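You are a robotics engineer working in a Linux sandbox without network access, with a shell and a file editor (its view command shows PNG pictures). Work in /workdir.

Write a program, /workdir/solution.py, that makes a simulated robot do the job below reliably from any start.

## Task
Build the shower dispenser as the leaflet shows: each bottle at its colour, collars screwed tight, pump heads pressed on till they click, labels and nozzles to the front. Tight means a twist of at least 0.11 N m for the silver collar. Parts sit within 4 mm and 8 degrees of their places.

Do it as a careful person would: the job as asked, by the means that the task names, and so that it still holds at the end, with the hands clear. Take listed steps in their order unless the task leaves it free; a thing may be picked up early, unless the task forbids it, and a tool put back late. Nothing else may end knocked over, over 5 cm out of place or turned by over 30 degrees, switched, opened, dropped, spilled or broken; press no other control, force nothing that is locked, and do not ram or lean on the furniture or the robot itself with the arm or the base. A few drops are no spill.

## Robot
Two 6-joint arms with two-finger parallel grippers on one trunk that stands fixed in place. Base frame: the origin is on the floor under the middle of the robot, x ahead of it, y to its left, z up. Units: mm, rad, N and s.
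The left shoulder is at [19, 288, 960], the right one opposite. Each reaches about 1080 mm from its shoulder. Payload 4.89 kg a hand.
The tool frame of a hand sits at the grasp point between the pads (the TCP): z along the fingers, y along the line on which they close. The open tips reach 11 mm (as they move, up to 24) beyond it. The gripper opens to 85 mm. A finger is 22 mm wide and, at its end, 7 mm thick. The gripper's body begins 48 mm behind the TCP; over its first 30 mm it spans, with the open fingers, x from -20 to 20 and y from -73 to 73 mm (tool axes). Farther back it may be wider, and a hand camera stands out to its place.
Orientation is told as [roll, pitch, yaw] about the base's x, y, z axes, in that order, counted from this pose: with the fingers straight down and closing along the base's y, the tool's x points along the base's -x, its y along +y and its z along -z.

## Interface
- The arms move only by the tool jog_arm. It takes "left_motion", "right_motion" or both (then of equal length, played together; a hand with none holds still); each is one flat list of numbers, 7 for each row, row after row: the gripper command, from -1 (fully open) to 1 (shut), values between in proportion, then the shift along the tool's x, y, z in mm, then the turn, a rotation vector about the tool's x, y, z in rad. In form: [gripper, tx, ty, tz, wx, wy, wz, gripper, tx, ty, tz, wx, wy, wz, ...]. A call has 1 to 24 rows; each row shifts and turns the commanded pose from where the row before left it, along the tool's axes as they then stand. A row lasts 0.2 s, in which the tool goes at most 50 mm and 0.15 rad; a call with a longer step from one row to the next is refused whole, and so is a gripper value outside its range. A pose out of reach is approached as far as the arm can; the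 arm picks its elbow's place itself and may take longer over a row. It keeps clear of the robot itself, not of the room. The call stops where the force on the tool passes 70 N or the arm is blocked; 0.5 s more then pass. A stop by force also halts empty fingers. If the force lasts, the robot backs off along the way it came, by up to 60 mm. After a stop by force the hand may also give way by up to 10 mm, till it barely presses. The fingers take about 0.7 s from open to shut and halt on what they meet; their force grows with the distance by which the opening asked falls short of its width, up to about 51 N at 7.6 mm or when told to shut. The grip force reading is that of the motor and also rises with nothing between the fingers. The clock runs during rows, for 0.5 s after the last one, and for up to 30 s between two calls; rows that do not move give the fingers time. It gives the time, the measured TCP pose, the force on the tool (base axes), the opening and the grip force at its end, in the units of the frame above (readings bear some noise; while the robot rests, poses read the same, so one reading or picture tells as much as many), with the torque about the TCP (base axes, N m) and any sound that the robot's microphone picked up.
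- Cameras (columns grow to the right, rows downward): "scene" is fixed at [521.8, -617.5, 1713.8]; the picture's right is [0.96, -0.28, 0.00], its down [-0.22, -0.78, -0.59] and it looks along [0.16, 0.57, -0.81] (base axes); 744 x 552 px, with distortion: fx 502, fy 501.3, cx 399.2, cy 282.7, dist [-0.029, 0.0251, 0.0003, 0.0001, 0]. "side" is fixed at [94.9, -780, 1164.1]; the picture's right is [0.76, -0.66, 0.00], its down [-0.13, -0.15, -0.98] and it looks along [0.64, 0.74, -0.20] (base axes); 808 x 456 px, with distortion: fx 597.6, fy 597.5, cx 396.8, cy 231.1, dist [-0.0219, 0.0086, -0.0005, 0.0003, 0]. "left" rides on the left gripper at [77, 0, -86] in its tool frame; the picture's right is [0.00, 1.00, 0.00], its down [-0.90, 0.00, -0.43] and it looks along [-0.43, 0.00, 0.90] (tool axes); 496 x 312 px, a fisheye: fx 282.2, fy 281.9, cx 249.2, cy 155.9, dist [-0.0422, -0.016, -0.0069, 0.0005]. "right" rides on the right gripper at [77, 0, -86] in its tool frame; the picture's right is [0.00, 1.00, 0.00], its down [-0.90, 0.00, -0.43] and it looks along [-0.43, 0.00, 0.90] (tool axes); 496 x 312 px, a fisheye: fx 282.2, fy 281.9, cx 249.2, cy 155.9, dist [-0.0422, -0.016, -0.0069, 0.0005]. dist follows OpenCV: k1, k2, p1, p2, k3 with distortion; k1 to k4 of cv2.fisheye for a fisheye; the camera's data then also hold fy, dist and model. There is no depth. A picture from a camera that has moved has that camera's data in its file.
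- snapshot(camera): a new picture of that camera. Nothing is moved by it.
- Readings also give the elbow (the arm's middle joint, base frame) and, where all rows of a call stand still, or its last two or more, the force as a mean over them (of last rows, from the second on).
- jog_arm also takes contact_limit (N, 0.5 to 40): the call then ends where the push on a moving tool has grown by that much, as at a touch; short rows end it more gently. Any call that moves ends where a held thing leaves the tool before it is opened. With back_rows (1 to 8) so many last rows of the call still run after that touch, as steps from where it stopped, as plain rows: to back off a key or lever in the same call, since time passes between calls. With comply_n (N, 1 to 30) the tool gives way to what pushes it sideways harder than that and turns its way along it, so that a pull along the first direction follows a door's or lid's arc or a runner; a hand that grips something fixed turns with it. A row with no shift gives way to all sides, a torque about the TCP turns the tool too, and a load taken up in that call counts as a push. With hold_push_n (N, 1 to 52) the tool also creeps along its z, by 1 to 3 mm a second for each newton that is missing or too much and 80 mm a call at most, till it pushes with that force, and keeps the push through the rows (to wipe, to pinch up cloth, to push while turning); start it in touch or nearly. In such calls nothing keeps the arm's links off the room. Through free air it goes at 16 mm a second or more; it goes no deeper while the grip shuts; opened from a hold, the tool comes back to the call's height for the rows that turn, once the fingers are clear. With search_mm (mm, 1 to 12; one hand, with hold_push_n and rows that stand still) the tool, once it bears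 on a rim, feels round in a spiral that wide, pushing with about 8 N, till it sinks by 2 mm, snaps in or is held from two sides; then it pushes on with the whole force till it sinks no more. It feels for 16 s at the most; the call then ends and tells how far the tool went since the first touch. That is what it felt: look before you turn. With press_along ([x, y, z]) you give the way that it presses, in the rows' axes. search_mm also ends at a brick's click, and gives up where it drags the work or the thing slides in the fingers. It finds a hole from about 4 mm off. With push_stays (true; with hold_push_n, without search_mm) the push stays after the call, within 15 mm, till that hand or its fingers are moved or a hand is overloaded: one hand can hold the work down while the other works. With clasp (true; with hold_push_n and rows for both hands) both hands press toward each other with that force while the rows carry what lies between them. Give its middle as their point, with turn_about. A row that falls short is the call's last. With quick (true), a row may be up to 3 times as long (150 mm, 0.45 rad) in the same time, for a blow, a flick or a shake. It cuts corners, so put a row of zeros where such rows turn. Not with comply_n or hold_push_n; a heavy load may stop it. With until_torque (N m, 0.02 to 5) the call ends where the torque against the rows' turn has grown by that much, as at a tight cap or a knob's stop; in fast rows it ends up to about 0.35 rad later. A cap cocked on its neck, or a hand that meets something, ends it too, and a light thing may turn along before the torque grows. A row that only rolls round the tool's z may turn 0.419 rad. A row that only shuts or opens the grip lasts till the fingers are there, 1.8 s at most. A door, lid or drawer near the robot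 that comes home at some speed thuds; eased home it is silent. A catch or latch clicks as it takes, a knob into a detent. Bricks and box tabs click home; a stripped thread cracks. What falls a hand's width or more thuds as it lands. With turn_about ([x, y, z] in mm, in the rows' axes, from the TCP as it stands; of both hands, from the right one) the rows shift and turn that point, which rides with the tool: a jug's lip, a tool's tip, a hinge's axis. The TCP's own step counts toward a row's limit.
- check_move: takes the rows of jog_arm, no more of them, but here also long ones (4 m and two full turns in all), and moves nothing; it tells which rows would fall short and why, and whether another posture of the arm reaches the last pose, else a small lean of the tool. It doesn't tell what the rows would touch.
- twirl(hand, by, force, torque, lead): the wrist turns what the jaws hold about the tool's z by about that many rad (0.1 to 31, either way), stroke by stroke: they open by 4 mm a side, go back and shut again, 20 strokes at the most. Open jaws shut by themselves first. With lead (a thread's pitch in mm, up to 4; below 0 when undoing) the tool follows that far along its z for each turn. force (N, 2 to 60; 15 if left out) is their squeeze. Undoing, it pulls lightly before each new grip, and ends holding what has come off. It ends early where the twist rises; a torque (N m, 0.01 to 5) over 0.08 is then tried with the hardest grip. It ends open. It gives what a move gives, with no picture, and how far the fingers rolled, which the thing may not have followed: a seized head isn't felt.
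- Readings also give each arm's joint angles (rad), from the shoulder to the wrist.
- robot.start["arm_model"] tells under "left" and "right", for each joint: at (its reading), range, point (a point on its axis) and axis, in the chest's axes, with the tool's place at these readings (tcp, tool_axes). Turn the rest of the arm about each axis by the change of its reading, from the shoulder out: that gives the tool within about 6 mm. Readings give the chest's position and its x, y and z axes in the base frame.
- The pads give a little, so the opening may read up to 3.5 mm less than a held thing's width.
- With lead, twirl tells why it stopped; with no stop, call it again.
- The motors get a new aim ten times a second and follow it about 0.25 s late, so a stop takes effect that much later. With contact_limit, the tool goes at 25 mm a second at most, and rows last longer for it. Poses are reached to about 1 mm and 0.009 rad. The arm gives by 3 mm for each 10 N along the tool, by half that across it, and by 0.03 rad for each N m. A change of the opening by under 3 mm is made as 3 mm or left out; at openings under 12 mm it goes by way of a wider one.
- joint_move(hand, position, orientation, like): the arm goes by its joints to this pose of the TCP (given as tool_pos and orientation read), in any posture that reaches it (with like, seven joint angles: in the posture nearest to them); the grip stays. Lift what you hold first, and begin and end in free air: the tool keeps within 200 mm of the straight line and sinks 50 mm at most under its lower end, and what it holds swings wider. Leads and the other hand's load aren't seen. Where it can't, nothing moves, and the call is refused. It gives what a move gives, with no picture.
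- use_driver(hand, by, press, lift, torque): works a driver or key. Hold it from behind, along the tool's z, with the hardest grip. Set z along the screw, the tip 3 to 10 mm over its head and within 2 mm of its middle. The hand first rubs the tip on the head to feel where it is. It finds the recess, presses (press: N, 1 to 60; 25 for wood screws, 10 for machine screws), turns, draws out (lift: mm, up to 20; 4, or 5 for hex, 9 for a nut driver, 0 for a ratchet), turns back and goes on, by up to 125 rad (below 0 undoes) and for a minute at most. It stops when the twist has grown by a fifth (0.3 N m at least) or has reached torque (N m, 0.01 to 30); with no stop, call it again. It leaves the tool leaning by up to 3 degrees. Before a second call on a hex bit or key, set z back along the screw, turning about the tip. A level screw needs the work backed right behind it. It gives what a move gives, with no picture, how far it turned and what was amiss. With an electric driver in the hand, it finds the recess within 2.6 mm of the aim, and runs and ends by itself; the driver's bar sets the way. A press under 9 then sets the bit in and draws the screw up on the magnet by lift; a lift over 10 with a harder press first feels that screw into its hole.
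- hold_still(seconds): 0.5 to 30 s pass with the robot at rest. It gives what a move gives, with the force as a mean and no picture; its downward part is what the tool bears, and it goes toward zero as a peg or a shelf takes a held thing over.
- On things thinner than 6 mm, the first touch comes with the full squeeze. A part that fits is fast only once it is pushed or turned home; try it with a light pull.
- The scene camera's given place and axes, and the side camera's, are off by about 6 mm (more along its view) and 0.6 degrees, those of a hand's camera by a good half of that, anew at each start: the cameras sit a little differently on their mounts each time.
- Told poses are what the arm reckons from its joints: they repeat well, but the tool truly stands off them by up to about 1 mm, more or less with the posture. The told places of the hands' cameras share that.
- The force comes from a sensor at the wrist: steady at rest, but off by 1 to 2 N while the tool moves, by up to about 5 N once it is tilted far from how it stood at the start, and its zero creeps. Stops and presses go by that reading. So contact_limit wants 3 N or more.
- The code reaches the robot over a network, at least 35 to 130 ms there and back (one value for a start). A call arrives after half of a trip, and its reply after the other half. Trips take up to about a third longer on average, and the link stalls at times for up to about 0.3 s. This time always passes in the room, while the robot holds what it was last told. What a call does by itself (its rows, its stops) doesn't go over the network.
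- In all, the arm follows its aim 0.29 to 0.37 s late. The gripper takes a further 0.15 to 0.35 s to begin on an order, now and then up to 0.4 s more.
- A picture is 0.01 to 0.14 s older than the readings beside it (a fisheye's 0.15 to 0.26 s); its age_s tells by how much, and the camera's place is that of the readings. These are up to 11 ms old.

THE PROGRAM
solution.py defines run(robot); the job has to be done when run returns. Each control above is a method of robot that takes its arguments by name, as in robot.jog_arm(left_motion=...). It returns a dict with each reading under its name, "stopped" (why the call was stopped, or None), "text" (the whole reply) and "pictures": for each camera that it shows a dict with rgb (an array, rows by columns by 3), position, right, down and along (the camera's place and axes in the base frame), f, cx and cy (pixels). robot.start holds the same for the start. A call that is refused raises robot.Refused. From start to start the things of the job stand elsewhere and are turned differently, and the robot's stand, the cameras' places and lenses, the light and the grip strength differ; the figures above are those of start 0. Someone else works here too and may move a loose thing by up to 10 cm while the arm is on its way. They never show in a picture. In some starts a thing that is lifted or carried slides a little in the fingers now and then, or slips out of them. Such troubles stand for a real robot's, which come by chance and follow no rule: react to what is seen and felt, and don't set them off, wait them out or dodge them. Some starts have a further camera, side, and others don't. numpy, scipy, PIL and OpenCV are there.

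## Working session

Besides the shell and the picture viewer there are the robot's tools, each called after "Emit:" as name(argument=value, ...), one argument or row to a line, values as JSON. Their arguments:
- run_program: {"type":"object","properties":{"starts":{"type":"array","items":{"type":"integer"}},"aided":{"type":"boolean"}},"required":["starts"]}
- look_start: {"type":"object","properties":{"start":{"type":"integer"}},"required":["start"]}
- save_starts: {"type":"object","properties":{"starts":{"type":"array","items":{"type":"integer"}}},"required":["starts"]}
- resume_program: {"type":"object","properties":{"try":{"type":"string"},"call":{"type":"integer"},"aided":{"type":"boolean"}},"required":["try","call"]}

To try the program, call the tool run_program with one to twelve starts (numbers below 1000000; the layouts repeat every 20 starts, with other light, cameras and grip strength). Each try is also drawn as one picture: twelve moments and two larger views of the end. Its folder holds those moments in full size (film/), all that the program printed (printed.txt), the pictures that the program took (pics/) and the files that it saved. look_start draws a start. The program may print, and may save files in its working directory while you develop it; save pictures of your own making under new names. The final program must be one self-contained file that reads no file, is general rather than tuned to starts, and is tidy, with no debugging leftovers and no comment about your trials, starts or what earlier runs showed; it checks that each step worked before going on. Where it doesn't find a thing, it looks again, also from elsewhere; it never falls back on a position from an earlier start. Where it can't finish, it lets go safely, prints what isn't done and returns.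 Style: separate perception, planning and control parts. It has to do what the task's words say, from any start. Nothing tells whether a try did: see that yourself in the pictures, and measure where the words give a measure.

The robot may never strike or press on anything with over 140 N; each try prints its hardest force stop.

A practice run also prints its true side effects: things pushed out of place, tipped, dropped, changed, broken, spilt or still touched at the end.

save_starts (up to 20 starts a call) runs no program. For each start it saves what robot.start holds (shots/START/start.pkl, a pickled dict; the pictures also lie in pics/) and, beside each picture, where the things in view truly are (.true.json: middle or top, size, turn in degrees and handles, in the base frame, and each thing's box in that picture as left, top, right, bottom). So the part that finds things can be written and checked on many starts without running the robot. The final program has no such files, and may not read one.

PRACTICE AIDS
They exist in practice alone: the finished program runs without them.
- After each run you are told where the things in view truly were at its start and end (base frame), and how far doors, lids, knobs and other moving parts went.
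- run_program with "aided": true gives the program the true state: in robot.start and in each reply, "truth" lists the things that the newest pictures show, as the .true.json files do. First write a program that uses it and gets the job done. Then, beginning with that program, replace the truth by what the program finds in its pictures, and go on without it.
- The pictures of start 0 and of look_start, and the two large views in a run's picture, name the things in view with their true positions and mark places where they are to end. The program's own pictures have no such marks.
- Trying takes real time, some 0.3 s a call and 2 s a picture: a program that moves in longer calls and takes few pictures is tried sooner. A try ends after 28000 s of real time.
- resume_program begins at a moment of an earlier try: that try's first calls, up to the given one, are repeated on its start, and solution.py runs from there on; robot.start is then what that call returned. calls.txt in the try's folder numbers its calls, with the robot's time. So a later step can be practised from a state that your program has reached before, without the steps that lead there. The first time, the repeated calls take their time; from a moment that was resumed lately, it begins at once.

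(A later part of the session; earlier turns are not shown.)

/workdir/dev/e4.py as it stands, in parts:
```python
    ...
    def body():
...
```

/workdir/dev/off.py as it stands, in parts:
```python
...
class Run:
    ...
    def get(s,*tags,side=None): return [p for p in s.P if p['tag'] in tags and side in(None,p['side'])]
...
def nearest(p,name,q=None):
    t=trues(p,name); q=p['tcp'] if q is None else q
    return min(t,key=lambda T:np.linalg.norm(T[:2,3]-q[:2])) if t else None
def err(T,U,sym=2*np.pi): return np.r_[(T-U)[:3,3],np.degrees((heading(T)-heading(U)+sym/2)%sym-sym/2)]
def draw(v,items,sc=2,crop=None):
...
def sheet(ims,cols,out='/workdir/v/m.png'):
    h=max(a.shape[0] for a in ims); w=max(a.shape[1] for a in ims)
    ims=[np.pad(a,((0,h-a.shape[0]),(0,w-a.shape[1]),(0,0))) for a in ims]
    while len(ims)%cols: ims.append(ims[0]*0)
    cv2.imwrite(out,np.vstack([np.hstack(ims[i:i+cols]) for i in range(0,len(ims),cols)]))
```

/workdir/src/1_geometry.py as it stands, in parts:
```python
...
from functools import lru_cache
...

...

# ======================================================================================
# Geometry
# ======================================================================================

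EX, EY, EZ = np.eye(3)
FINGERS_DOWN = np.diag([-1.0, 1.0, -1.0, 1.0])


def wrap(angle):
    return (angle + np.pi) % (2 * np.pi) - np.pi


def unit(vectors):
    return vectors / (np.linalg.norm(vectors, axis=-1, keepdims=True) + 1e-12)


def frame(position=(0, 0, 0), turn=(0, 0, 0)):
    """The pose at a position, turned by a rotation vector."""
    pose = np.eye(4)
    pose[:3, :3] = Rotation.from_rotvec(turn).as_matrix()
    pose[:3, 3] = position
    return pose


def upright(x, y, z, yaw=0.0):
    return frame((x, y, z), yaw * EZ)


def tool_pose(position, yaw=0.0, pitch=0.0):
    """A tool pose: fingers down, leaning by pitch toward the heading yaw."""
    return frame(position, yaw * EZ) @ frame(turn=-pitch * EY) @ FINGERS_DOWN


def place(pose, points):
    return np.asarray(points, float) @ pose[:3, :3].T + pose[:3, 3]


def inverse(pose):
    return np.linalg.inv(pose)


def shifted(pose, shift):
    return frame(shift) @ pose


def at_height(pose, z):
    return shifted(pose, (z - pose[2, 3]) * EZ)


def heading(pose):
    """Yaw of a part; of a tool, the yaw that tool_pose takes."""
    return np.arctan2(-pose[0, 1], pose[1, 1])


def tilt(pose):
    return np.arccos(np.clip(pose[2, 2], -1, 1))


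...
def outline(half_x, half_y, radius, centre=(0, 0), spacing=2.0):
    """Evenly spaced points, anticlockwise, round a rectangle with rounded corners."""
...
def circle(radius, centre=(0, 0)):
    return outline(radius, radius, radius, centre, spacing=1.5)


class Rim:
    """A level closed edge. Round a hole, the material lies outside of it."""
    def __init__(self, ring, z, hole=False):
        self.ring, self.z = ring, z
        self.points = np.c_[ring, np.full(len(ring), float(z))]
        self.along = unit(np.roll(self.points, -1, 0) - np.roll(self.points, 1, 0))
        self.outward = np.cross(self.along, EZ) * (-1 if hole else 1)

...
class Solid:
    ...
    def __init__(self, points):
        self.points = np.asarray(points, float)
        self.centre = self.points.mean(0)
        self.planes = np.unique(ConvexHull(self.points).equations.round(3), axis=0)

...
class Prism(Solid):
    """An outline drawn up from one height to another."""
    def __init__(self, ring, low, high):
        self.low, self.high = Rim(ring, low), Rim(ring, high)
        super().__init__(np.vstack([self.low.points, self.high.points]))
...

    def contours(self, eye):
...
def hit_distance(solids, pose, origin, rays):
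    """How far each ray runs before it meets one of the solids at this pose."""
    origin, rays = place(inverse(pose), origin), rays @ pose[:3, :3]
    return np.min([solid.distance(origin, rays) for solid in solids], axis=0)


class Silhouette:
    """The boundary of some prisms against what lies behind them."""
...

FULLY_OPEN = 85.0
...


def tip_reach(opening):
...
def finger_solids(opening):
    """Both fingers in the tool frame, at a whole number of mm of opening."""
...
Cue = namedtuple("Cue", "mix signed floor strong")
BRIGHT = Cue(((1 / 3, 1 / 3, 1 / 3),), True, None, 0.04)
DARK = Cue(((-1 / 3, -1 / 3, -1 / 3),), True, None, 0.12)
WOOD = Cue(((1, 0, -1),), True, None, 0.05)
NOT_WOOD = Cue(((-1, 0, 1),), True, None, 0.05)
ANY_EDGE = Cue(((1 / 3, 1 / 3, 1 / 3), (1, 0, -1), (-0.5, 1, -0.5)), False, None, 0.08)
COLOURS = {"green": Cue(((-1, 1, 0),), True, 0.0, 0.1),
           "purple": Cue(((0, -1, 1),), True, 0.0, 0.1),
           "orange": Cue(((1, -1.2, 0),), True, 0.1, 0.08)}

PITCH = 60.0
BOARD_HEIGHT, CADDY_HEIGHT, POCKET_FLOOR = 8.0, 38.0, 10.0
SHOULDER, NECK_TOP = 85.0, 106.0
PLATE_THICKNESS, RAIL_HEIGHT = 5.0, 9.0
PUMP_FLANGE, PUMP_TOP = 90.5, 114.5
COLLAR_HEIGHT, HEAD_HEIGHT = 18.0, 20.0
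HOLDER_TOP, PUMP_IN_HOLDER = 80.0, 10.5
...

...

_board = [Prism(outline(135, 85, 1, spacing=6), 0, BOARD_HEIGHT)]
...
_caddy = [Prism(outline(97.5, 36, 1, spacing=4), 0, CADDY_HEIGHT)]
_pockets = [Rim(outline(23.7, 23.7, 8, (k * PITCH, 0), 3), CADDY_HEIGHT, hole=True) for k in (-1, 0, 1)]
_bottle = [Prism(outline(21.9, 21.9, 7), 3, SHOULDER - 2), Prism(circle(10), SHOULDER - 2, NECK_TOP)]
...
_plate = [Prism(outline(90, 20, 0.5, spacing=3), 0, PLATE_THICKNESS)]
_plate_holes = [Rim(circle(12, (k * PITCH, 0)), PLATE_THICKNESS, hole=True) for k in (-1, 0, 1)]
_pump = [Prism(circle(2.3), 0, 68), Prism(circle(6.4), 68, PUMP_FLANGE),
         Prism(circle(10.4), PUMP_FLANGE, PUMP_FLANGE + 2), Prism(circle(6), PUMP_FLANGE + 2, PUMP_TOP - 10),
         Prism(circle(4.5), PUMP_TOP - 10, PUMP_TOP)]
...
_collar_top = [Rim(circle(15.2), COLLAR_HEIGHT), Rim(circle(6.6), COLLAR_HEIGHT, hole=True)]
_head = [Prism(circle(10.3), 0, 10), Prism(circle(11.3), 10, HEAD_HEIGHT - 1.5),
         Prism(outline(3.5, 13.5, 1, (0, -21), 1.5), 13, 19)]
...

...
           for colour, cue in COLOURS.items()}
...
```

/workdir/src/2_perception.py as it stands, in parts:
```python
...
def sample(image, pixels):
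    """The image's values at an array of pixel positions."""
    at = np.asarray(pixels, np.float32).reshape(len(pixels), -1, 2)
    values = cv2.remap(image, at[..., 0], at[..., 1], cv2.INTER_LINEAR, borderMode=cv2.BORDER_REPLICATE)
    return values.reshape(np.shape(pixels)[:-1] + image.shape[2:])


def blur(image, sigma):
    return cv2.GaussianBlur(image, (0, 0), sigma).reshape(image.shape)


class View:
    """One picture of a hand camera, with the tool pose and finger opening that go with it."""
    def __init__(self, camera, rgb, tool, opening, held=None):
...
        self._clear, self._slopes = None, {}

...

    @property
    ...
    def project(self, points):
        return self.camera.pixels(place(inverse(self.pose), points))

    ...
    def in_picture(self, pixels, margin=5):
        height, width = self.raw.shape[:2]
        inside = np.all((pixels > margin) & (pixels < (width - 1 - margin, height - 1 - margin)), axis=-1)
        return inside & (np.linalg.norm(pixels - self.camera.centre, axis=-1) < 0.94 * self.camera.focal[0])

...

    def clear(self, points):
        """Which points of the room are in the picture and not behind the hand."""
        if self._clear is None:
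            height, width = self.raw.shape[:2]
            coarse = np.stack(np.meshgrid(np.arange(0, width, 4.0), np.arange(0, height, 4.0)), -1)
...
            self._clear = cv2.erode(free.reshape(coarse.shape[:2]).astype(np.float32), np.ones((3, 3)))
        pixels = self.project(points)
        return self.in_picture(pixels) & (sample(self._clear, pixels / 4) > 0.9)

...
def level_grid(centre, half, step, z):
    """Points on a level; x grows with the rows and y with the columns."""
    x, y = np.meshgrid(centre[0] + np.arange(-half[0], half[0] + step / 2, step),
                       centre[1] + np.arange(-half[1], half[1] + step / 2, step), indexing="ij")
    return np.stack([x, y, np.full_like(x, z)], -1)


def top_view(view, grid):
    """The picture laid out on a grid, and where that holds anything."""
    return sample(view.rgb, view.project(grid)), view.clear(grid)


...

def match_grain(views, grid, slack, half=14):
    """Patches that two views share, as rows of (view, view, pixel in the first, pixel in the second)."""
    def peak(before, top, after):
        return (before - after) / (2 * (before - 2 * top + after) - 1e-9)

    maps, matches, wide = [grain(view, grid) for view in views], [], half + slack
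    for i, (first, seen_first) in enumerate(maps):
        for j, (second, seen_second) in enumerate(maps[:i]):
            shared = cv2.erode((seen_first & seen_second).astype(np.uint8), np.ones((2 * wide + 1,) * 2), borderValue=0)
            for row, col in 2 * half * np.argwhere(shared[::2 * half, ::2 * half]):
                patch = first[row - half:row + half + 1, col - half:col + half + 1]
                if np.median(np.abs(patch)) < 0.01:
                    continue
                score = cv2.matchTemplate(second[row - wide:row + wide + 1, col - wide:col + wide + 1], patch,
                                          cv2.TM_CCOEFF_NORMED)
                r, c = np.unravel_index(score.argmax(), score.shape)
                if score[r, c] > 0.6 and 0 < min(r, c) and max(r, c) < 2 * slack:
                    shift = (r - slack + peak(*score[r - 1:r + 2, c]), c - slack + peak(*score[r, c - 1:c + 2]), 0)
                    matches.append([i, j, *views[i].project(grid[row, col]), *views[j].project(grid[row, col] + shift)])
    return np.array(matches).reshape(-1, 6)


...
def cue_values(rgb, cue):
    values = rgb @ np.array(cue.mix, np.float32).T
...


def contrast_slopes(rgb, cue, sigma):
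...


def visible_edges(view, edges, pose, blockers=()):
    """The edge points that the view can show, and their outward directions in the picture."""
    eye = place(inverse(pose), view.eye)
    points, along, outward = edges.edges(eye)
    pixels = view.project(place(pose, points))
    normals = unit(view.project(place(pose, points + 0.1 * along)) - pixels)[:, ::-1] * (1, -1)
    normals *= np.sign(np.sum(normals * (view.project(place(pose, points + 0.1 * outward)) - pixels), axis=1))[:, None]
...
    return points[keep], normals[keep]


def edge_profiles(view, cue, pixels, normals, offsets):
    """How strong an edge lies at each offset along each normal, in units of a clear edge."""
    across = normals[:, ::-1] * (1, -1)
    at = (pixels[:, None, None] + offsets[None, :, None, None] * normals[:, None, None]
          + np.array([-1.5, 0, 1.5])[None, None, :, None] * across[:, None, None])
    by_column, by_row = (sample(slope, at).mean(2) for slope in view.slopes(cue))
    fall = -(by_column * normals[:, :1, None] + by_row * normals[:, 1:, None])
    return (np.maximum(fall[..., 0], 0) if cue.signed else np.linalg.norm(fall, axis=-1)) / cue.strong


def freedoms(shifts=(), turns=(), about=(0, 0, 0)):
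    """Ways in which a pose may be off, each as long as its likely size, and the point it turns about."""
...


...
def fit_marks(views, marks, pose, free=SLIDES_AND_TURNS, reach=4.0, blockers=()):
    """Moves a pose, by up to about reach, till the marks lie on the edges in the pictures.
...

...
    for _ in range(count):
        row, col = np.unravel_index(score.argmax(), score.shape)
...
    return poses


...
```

View /workdir/v/m.png

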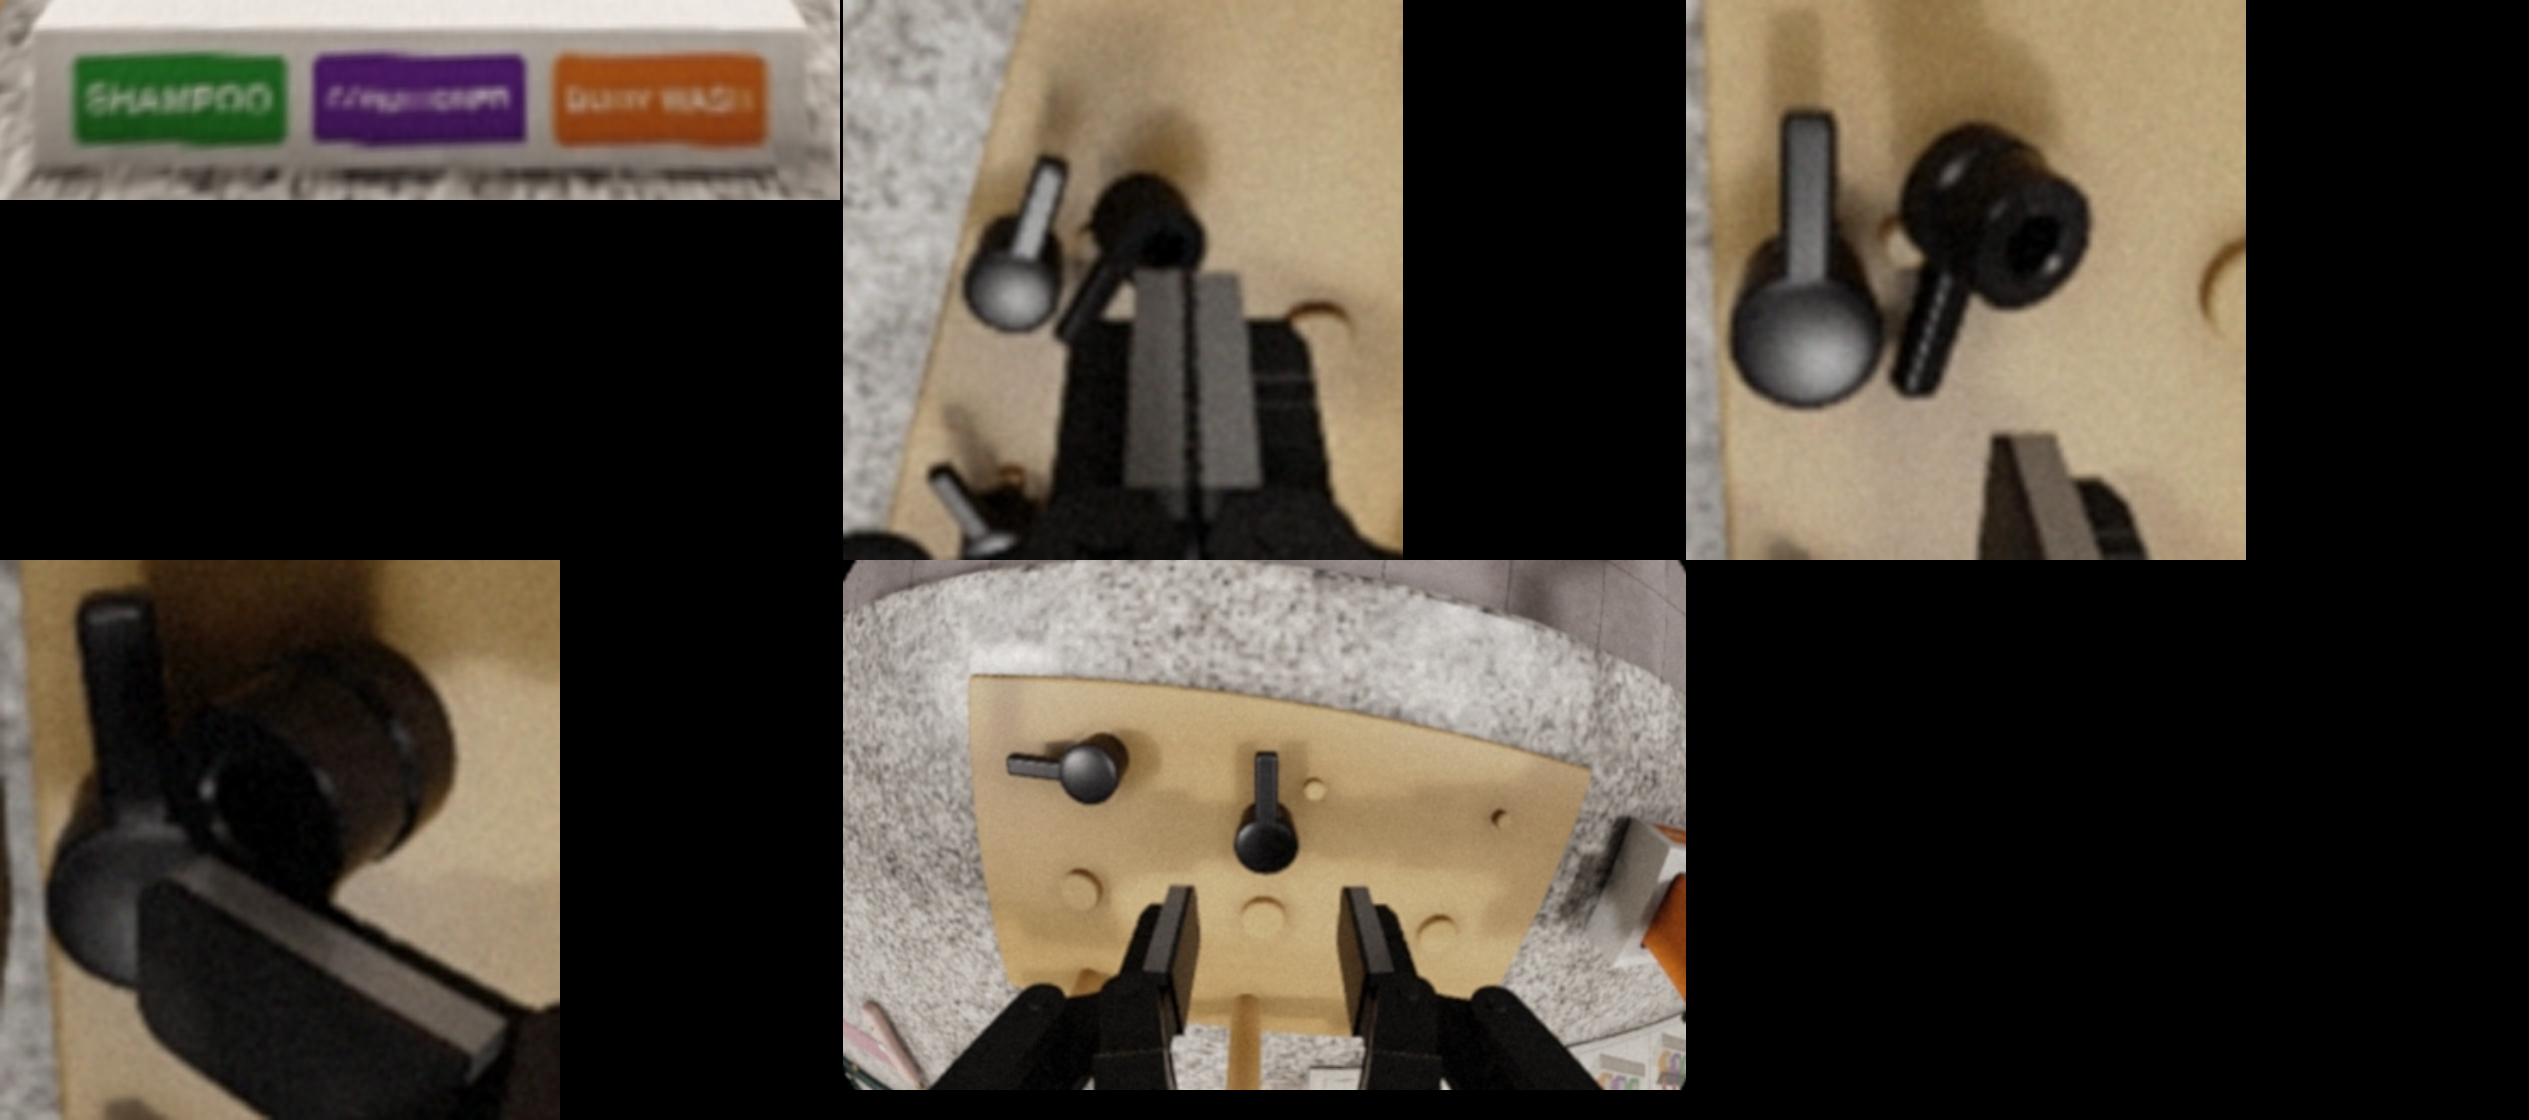

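```bash
cd /workdir && python - <<'E'
g=open('src/1_geometry.py').read()
g=g.replace('''        self.low, self.high = Rim(ring, low), Rim(ring, high)
        super().__init__(np.vstack([self.low.points, self.high.points]))
''','''        self.low, self.high = Rim(ring, low), Rim(ring, high)
        super().__init__(np.vstack([self.low.points, self.high.points]))
        self.skin = np.vstack([Rim(ring, z).points[::2] for z in np.linspace(low, high, 2 + int((high - low) / 15))])
''')
g=g.replace('''FULLY_OPEN = 85.0

''','''FULLY_OPEN = 85.0
PALM = [Prism(circle(38), -150, -75), Prism(circle(46), -290, -150), Prism(outline(32, 20, 4, (66, 0)), -125, -72)]

''')
a=g.index('PITCH = 60.0')
g=g[:a]+'''PITCH = 60.0
BOARD_HEIGHT, CADDY_HEIGHT, POCKET_FLOOR = 8.0, 38.0, 10.0
SHOULDER, NECK_TOP = 85.0, 106.0
PLATE_THICKNESS, RAIL_HEIGHT = 5.0, 9.0
PUMP_FLANGE, PUMP_TOP = 90.5, 114.5
COLLAR_HEIGHT, HEAD_HEIGHT = 18.0, 20.0
HOLDER_TOP, PUMP_IN_HOLDER = 80.0, 10.5
BOARD_COLUMNS, HOLDER_ROW, COLLAR_ROW, HEAD_ROW = (-80.0, 0.0, 80.0), 62.0, 5.0, -55.0
THREAD_LEAD, THREAD_ANGLE = 2.6, 18.6

# solids: its body. marks: pairs of edges and the cue that shows them. top: the marks by which
# the next part is aimed at it. period: the turn after which it looks the same, 0 if it is round.
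# width: between the pads. hold: how high above its foot the finger tips take it. grips: the
# tool's headings against its own, each with a cost. falls: the turns by which it may lie fallen.
Kind = namedtuple("Kind", "name solids marks top period width hold grips falls",
                  defaults=((), np.pi, 0.0, 0.0, ((0.0, 0), (np.pi, 0)), ()))

_board = [Prism(outline(135, 85, 1, spacing=6), 0, BOARD_HEIGHT)]
_stands = [Prism(circle(radius, (x, row)), BOARD_HEIGHT, top) for x in BOARD_COLUMNS
           for radius, row, top in ((7.3, HOLDER_ROW, HOLDER_TOP), (8.5, COLLAR_ROW, 12), (3.5, HEAD_ROW, 12))]
_caddy = [Prism(outline(97.5, 36, 1, spacing=4), 0, CADDY_HEIGHT)]
_pockets = [Rim(outline(23.7, 23.7, 8, (k * PITCH, 0), 3), CADDY_HEIGHT, hole=True) for k in (-1, 0, 1)]
_bottle = [Prism(outline(21.9, 21.9, 7), 3, SHOULDER - 2), Prism(circle(10), SHOULDER - 2, NECK_TOP)]
_mouth = (Rim(circle(8), NECK_TOP, hole=True), BRIGHT)
_plate = [Prism(outline(90, 20, 0.5, spacing=3), 0, PLATE_THICKNESS)]
_plate_holes = [Rim(circle(12, (k * PITCH, 0)), PLATE_THICKNESS, hole=True) for k in (-1, 0, 1)]
_pump = [Prism(circle(2.3), 0, 68), Prism(circle(6.4), 68, PUMP_FLANGE),
         Prism(circle(10.4), PUMP_FLANGE, PUMP_FLANGE + 2), Prism(circle(6), PUMP_FLANGE + 2, PUMP_TOP - 10),
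         Prism(circle(4.5), PUMP_TOP - 10, PUMP_TOP)]
_collar = [Prism(circle(15.8), 0, COLLAR_HEIGHT - 0.5)]
_collar_top = [Rim(circle(15.2), COLLAR_HEIGHT), Rim(circle(6.6), COLLAR_HEIGHT, hole=True)]
_head = [Prism(circle(10.3), 0, 10), Prism(circle(11.3), 10, HEAD_HEIGHT - 1.5),
         Prism(outline(3.5, 13.5, 1, (0, -21), 1.5), 13, 19)]
_quarter = np.pi / 2

BOARD = Kind("board", [], [(Silhouette(_board), WOOD)])
PUMP_BOARD = BOARD._replace(solids=_stands)
CADDY = Kind("caddy", _caddy, [(rim, BRIGHT) for rim in [_caddy[0].high] + _pockets], width=72.0, hold=14.5)
BOTTLES = {colour: Kind(colour + " bottle", _bottle, [(Silhouette(_bottle), cue), _mouth], [_mouth],
                        period=_quarter, width=45.0, hold=62.0, falls=[_quarter * EX])
           for colour, cue in COLOURS.items()}
PLATE = Kind("lock plate", _plate, [(edges, ANY_EDGE) for edges in [Silhouette(_plate)] + _plate_holes],
             width=40.0, hold=-1.4)
PUMP = Kind("pump", _pump, [(Silhouette(_pump), ANY_EDGE)], [(Silhouette(_pump[2:]), BRIGHT)],
            period=0, width=12.0, hold=95.0, grips=[(_quarter, 0)], falls=[1.49 * EX])
COLLAR = Kind("collar", _collar, [(rim, NOT_WOOD) for rim in _collar_top], [(rim, ANY_EDGE) for rim in _collar_top],
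              period=0, width=32.0, hold=2.7, grips=[(_quarter, 0)], falls=[_quarter * EX, np.pi * EX])
HEAD = Kind("pump head", _head, [(Silhouette(_head), DARK)], period=2 * np.pi, width=22.6, hold=3.0,
            grips=[(side * _quarter + skew, 10 * abs(skew) + 4 * (side < 0))
                   for side in (1, -1) for skew in (0, -0.3, 0.3)],
            falls=[_quarter * EY, -_quarter * EY, np.pi * EY])


def skin(kind, pose):
    """Points all over a part."""
    return place(pose, np.vstack([solid.skin for solid in kind.solids]))


def resting(kind, pose, surface):
    """The pose moved up or down till the part lies on the surface."""
    if tilt(pose) < 1e-6:
        return at_height(pose, surface)
    return shifted(pose, (surface - skin(kind, pose)[:, 2].min()) * EZ)
'''
open('src/1_geometry.py','w').write(g)

p=open('src/2_perception.py').read()
p=p.replace('''        self.camera, self.raw, self.tool = camera, rgb, tool
        self.fingers = (finger_solids(int(round(max(opening, 0)))), tool)
        self.blockers = [self.fingers] + ([held] if held else [])
        self._clear, self._slopes = None, {}
''','''        self.camera, self.raw, self.tool, self.opening = camera, rgb, tool, opening
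        self.blockers = [(finger_solids(int(round(max(opening, 0)))), tool)] + ([held] if held else [])
        self._clear, self._slopes = None, {}

    def unladen(self):
        """The same view, with the held part not counted as being in the way."""
        return View(self.camera, self.raw, self.tool, self.opening)
''')
a=p.index('def find_counter_height'); b=p.index('def match_grain')
p=p[:a]+p[b:]
p=p.replace('''    keep, distance = view.in_picture(pixels), np.linalg.norm(points - eye, axis=1)
    for beside in (-3, 3):
        rays = view.rays(pixels + beside * normals)
        for solids, where in view.blockers + list(blockers):
            keep &= hit_distance(solids, where, view.eye, rays) > distance
    return points[keep], normals[keep]
''','''    rays = view.rays(np.vstack([pixels - 3 * normals, pixels + 3 * normals]))
    free = view.free_run(rays, blockers).reshape(2, -1).min(0) > np.linalg.norm(points - eye, axis=1) - 4
    keep = view.in_picture(pixels) & free
    return points[keep], normals[keep]
''')
p=p.replace('''    def clear(self, points):''','''    def free_run(self, rays, blockers=()):
        """How far each ray runs before it meets the hand or one of the blockers."""
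        return np.min([hit_distance(*blocker, self.eye, rays) for blocker in self.blockers + list(blockers)], axis=0)

    def clear(self, points):''')
p=p.replace('''            rays = self.rays(coarse.reshape(-1, 2))
            free = np.all([np.isinf(hit_distance(*blocker, self.eye, rays)) for blocker in self.blockers], axis=0)
''','''            free = np.isinf(self.free_run(self.rays(coarse.reshape(-1, 2))))
''')
a=p.index('def rough_places')
p=p[:a]+'''# ======================================================================================
# Perception: searching for things, and reading tags and labels
# ======================================================================================

def edge_map(views, cue, grid):
    """The edges on a level as complex numbers, at twice their angle if the cue has no sign."""
    total, sightings = 0, 0
    for view in views:
        rgb, seen = top_view(view, grid)
        by_column, by_row = contrast_slopes(rgb, cue, 1.0)
        slope = np.sum((by_row + 1j * by_column) ** (1 if cue.signed else 2), axis=-1)
        size = np.abs(slope) ** (1 if cue.signed else 0.5)
        total = total + seen * slope / (np.abs(slope) + 1e-9) * size / (size + cue.strong)
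        sightings = sightings + seen
    total = total / np.maximum(sightings, 1)
    return blur(np.stack([total.real, total.imag], -1).astype(np.float32), 0.8)


def plan_layers(marks, rest):
    """The marks as seen from straight above, in layers of (cue, height, points, inward directions)."""
    eye, layers = place(inverse(rest), 1e4 * EZ), []
    for edges, cue in marks:
        points, _, outward = edges.edges(eye)
        points, inward = place(rest, points), -outward @ rest[:3, :3].T
        bands = np.round((points[:, 2] - points[:, 2].min(initial=1e4)) / 25)
        for band in np.unique(bands):
            inside = bands == band
            layers.append((cue, points[inside, 2].mean(), points[inside] @ (1, 1j, 0), inward[inside] @ (1, 1j, 0)))
    return layers


def rough_places(views, marks, rest, period, centre, half, count):
    """The poses near centre, turned from rest about the vertical, where the marks best match the pictures."""
    layers = plan_layers(marks, rest)
    radius = max(np.abs(points).max() for _, _, points, _ in layers)
    step = np.clip(radius / 40, 1.5, 4)
    size, yaws = int(radius / step) + 2, np.arange(0, period or 1e-6, 2.5 * step / radius)
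    scores, maps = 0, {}
    for cue, z, points, inward in layers:
        grid = level_grid(centre, np.add(half, radius), step, round(z))
        if (cue, round(z)) not in maps:
            maps[cue, round(z)] = edge_map(views, cue, grid)
        layer_scores = []
        for turn in np.exp(1j * yaws):
            stencil, cells = np.zeros((2 * size + 1,) * 2, complex), np.round(points * turn / step) + size * (1 + 1j)
            np.add.at(stencil, (cells.real.astype(int), cells.imag.astype(int)), (inward * turn) ** (1 if cue.signed else 2))
            layer_scores.append(sum(cv2.filter2D(maps[cue, round(z)][..., i], -1, part, borderType=cv2.BORDER_CONSTANT)
                                    for i, part in enumerate((stencil.real, stencil.imag))))
        scores = scores + np.array(layer_scores)
    score, best_yaw, poses = scores.max(0), scores.argmax(0), []
    for _ in range(count):
        row, col = np.unravel_index(score.argmax(), score.shape)
        poses.append(upright(*grid[row, col, :2], 0, yaws[best_yaw[row, col]]) @ rest)
        cv2.circle(score, (int(col), int(row)), max(size // 2, 3), -1e9, -1)
    return poses


def find_board(views, centre, half, heights):
    """The wooden board near centre; its known size tells on which of the heights it lies."""
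    free = freedoms([10 * EX, 10 * EY, 20 * EZ], [0.3 * EZ])
    fits = [fit_marks(views, BOARD.marks, pose, free, reach=14)
            for z in heights for pose in rough_places(views, BOARD.marks, upright(0, 0, z), np.pi, centre, half, 1)]
    best = fit_marks(views, BOARD.marks, max(fits, key=lambda fit: fit.support * np.sqrt(fit.edges)).pose, free)
    facing_robot = best.pose @ upright(0, 0, 0, np.pi * (best.pose[0, 1] < 0))
    return facing_robot if best.support > 0.55 else None


def colouring(view, cue, points):
    """From 0 to 1, how clearly each point shows the cue's colour."""
    rgb = sample(view.rgb, view.project(points))
    return np.clip(cue_values(rgb, cue)[..., 0] / (rgb.mean(-1) + 15) / (2 * cue.strong), 0, 1)


def front_patch(view, pose, xs, y, zs, blockers=()):
    """Points on a part's front that the view shows, and how many pixels they stand for."""
    points = place(pose, [(x, y, z) for x in np.linspace(*xs, 7) for z in np.linspace(*zs, 7)])
    distance, rays = np.linalg.norm(points - view.eye, axis=1), unit(points - view.eye)
    facing = rays @ pose[:3, 1]
    seen = (facing > 0.12) & view.clear(points) & (view.free_run(rays, blockers) > distance)
    pixels = np.ptp(xs) * np.ptp(zs) * np.mean(seen * facing * (view.camera.focal[0] / distance) ** 2)
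    return points[seen], pixels


def read_tags(views, caddy):
    """The colours of the tags on the caddy's front, from its -x end on; None if it shows none."""
    shown, weight = np.zeros((3, len(COLOURS))), np.full((3, 1), 1e-6)
    for view, pocket in product(views, range(3)):
        middle = (pocket - 1) * PITCH
        points, pixels = front_patch(view, caddy, (middle - 20, middle + 20), -36, (12, 28))
        if pixels > 0:
            shown[pocket] += [pixels * colouring(view, cue, points).mean() for cue in COLOURS.values()]
            weight[pocket] += pixels
    shown /= weight
    order = max(permutations(range(len(COLOURS))), key=lambda colours: shown[range(3), colours].sum())
    return [list(COLOURS)[i] for i in order] if np.sort(shown[range(3), order])[1] > 0.3 else None


def face_label(views, kind, pose, blockers):
    """The bottle's pose turned so that its label is its front; None if the views don't tell."""
    cue, faces, paleness = kind.marks[0][1], [pose @ upright(0, 0, 0, k * np.pi / 2) for k in range(4)], {}
    for index, face in enumerate(faces):
        label, weight = 0.0, 0.0
        for view in views:
            points, pixels = front_patch(view, face, (-11, 11), -22.5, (45, 70), blockers)
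            if pixels > 0:
                label, weight = label + pixels * (1 - colouring(view, cue, points).mean()), weight + pixels
        if weight > 90:
            paleness[index] = label / weight
    palest = max(paleness, key=paleness.get, default=None)
    if palest is not None and paleness[palest] > 0.6:
        return faces[palest]
    if len(paleness) == 3 and paleness[palest] < 0.35:
        return faces[6 - sum(paleness)]
    return None
'''
open('src/2_perception.py','w').write(p)
g=open('src/1_geometry.py').read().replace("from itertools import product","from itertools import permutations, product")
open('src/1_geometry.py','w').write(g)
E
cat > /tmp/t.py <<'E'
exec(open('/workdir/dev/off.py').read())
R=[Run(x) for x in('006_start22','006_start34','006_start38')]
for r in R:
    c=np.mean(list(r.z.values())); print(r.name)
    for side,s in(('left',1),('right',-1)):
        vs=[p['v'] for p in r.get('survey',side=side)]; m=vs[0].camera.mount; vs[0].camera.mount=vs[0].camera.told_mount
        t=time.time(); B=find_board(vs,(650,300*s),(200,220),np.arange(760,940,25)); print('  board',B[:3,3].round(),np.degrees(heading(B)).round(),round(time.time()-t,1),end=''); vs[0].camera.mount=m
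    vs=[p['v'] for p in r.get('cal',side='right')]; T=nearest(r.get('cal')[0],'caddy'); t=time.time()
    f=fit_marks(vs,CADDY.marks,rough_places(vs,CADDY.marks,upright(0,0,c),np.pi,T[:2,3]+40,(120,160),1)[0]); al=[p['v'] for p in r.get('cal','survey')]
    print('\n  caddy',err(f.pose,T,np.pi),round(time.time()-t,1),read_tags(al,T),read_tags(al,T@upright(0,0,0,np.pi)))
    P=r.get('bottles'); vs=[p['v'] for p in P]; B=nearest(P[0],'bottle board'); found={}
    for col,k in BOTTLES.items():
        t=time.time(); fs=[fit_marks(vs,k.marks,q,reach=6) for q in rough_places(vs,k.marks,upright(0,0,c+8),k.period,B[:2,3],(130,180),3)]; found[col]=fs[0].pose
        print('  ',col,err(fs[0].pose,nearest(P[0],col),np.pi/2),[round(f.support,2).item() for f in fs],round(time.time()-t,1))
    for col,k in BOTTLES.items():
        L=face_label(vs,k,found[col],[(k.solids,q) for o,q in found.items() if o!=col]); print('   label',col,None if L is None else err(L,nearest(P[0],col))[3].round(),end='')
    t=time.time(); print('\n   plate',[(np.linalg.norm(err(f.pose,nearest(P[0],'plate'))[:2]).round(1).item(),round(f.support,2).item()) for f in [fit_marks(vs,PLATE.marks,q) for q in rough_places(vs,PLATE.marks,upright(0,0,c+12),np.pi,B[:2,3],(130,180),3)]],round(time.time()-t,1))
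    p=r.get('pboard')[0]; B=nearest(p,'pump board')
    for name,k in(('collar',COLLAR),('head',HEAD)):
        t=time.time(); fs=[fit_marks([p['v']],k.marks,q) for q in rough_places([p['v']],k.marks,upright(0,0,c+8),k.period,B[:2,3],(130,180),6)]
        print('  ',name,[(np.linalg.norm(err(f.pose,nearest(p,name,f.pose[:3,3]))[:2]).round(1).item(),round(f.support,2).item()) for f in fs],round(time.time()-t,1))
E
python /tmp/t.py
```

```text
006_start22
  board [634. 355. 831.] -84.0 1.5  board [ 641. -214.  835.] -92.0 1.6
  caddy [-0.    0.46  0.68 -0.15] 0.8 ['green', 'purple', 'orange'] None
   green [-0.4  -0.58  0.68  2.6 ] [0.63, 0.16, 0.16] 0.4
   purple [-0.09 -0.2   0.68  0.12] [0.82, 0.16, 0.16] 0.4
   orange [-0.63  0.26  0.68  2.2 ] [0.63, 0.63, 0.16] 0.4
   label green 3.0   label purple 0.0   label orange 2.0
   plate [(0.6, 0.87), (60.4, 0.66), (59.5, 0.64)] 1.0
   collar [(0.3, 0.98), (0.4, 0.86), (0.9, 0.87), (85.1, 0.3), (90.7, 0.29), (85.5, 0.25)] 0.1
   head [(1.1, 0.84), (0.6, 0.9), (23.7, 0.4), (115.2, 0.45), (139.2, 0.44), (87.2, 0.51)] 0.4
006_start34
  board [690. 277. 838.] -94.0 1.6  board [ 688. -300.  839.] -93.0 1.6
  caddy [ 0.72 -0.47  0.01 -0.35] 0.8 None None
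   green [-0.11  0.99  0.01  1.59] [0.63, 0.16, 0.16] 0.4
   purple [-0.01  1.37  0.01 -0.1 ] [0.77, 0.16, 0.16] 0.4
   orange [-0.72  1.38  0.01  1.09] [0.69, 0.71, 0.16] 0.4
   label green 2.0   label purple None   label orange 1.0
   plate [(1.2, 0.88), (61.2, 0.66), (58.8, 0.64)] 1.0
   collar [(0.8, 1.0), (0.7, 0.9), (1.2, 0.84), (84.9, 0.31), (66.1, 0.2), (90.4, 0.25)] 0.1
   head [(0.6, 0.78), (1.0, 0.94), (141.1, 0.37), (109.9, 0.49), (117.5, 0.4), (24.6, 0.39)] 0.5
006_start38
  board [734. 392. 833.] -92.0 1.6  board [ 735. -142.  831.] -85.0 1.6
  caddy [-0.09  1.08  0.94  0.31] 0.8 ['green', 'purple', 'orange'] None
   green [-0.35 -0.77  0.94  0.54] [0.68, 0.16, 0.15] 0.4
   purple [ 0.57 -0.46  0.94  0.21] [0.87, 0.27, 0.16] 0.4
   orange [ 0.17 -0.5   0.94  1.33] [0.63, 0.72, 0.2] 0.4
   label green 1.0   label purple None   label orange 1.0
   plate [(0.4, 0.9), (59.7, 0.67), (60.1, 0.67)] 1.1
   collar [(1.0, 0.98), (0.4, 0.9), (0.6, 0.87), (68.5, 0.21), (53.2, 0.23), (90.3, 0.25)] 0.1
   head [(75.1, 0.4), (0.3, 0.88), (75.7, 0.44), (119.7, 0.46), (114.1, 0.45), (116.1, 0.36)] 0.4
```

```bash
cd /workdir && python - <<'E'
g=open('src/1_geometry.py').read()
g=g.replace("DARK = Cue(((-1 / 3, -1 / 3, -1 / 3),), True, None, 0.12)","BLACK = Cue(((-0.15, -0.15, -0.15), (-1, 0, 1)), True, None, 0.06)").replace("(Silhouette(_head), DARK)","(Silhouette(_head), BLACK)")
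open('src/1_geometry.py','w').write(g)
p=open('src/2_perception.py').read()
p=p.replace("(np.maximum(fall[..., 0], 0) if cue.signed else np.linalg.norm(fall, axis=-1)) / cue.strong","np.linalg.norm(np.maximum(fall, 0) if cue.signed else fall, axis=-1) / cue.strong")
open('src/2_perception.py','w').write(p)
E
cat > /tmp/t.py <<'E'
exec(open('/workdir/dev/off.py').read())
R=[Run(x) for x in('006_start22','006_start34','006_start38')]; ims=[]
for r in R:
    c=np.mean(list(r.z.values()))
    p=r.get('pboard')[0]; B=nearest(p,'pump board'); name,k='head',HEAD
    fs=[fit_marks([p['v']],k.marks,q) for q in rough_places([p['v']],k.marks,upright(0,0,c+8),k.period,B[:2,3],(130,180),6)]
    print('  ',name,[(np.linalg.norm(err(f.pose,nearest(p,name,f.pose[:3,3]))[:2]).round(1).item(),round(f.support,2).item()) for f in fs])
    ims.append(draw(p['v'],[(k,f.pose) for f in fs],2)[:420,150:850])
    for p in r.get('head_look','head_open')[:6]:
        T=nearest(p,'head'); f=fit_marks([p['v']],k.marks,T@upright(1,1,0,.05)); print('     ',p['tag'],err(f.pose,T)[[0,1,3]].round(1),round(f.support,2),end='')
    print()
sheet(ims,3)
E
python /tmp/t.py
```

```text
   head [(0.6, 0.97), (1.7, 0.89), (0.5, 0.97), (24.5, 0.39), (26.2, 0.48), (27.8, 0.42)]
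      head_look [ 0.2  0.4 -0.3] 0.9      head_open [ 0.3  1.1 -0.3] 0.88      head_look [ 0.3  0.4 -0.2] 0.9      head_open [0.7 0.9 0.3] 0.67      head_look [-0.1  0.9 -0.1] 0.89      head_open [-0.1  1.  -0.3] 0.89
   head [(1.0, 0.98), (0.6, 0.94), (0.6, 0.91), (24.8, 0.39), (117.5, 0.43), (117.6, 0.28)]
      head_look [-0.  -0.6  0.1] 0.79      head_open [ 0.5 -0.9  0. ] 0.9      head_look [ 0.4 -0.8  0.1] 0.86      head_open [ 0.2 -3.7 -1.4] 0.57      head_look [ 0.2 -0.5 -0.1] 0.8      head_open [ 1.  -0.7  7.6] 0.63
   head [(0.1, 0.96), (0.9, 0.98), (1.3, 0.96), (112.0, 0.5), (79.9, 0.35), (84.8, 0.53)]
      head_look [1.3 1.4 0.8] 0.81      head_open [1.4 1.9 0.6] 0.69      head_look [-0.2  1.1 -0. ] 0.92      head_open [-0.3  1.2  0.6] 0.79      head_look [ 1.7 -0.2 -0.2] 0.9      head_open [2.2 0.2 7.4] 0.54
```

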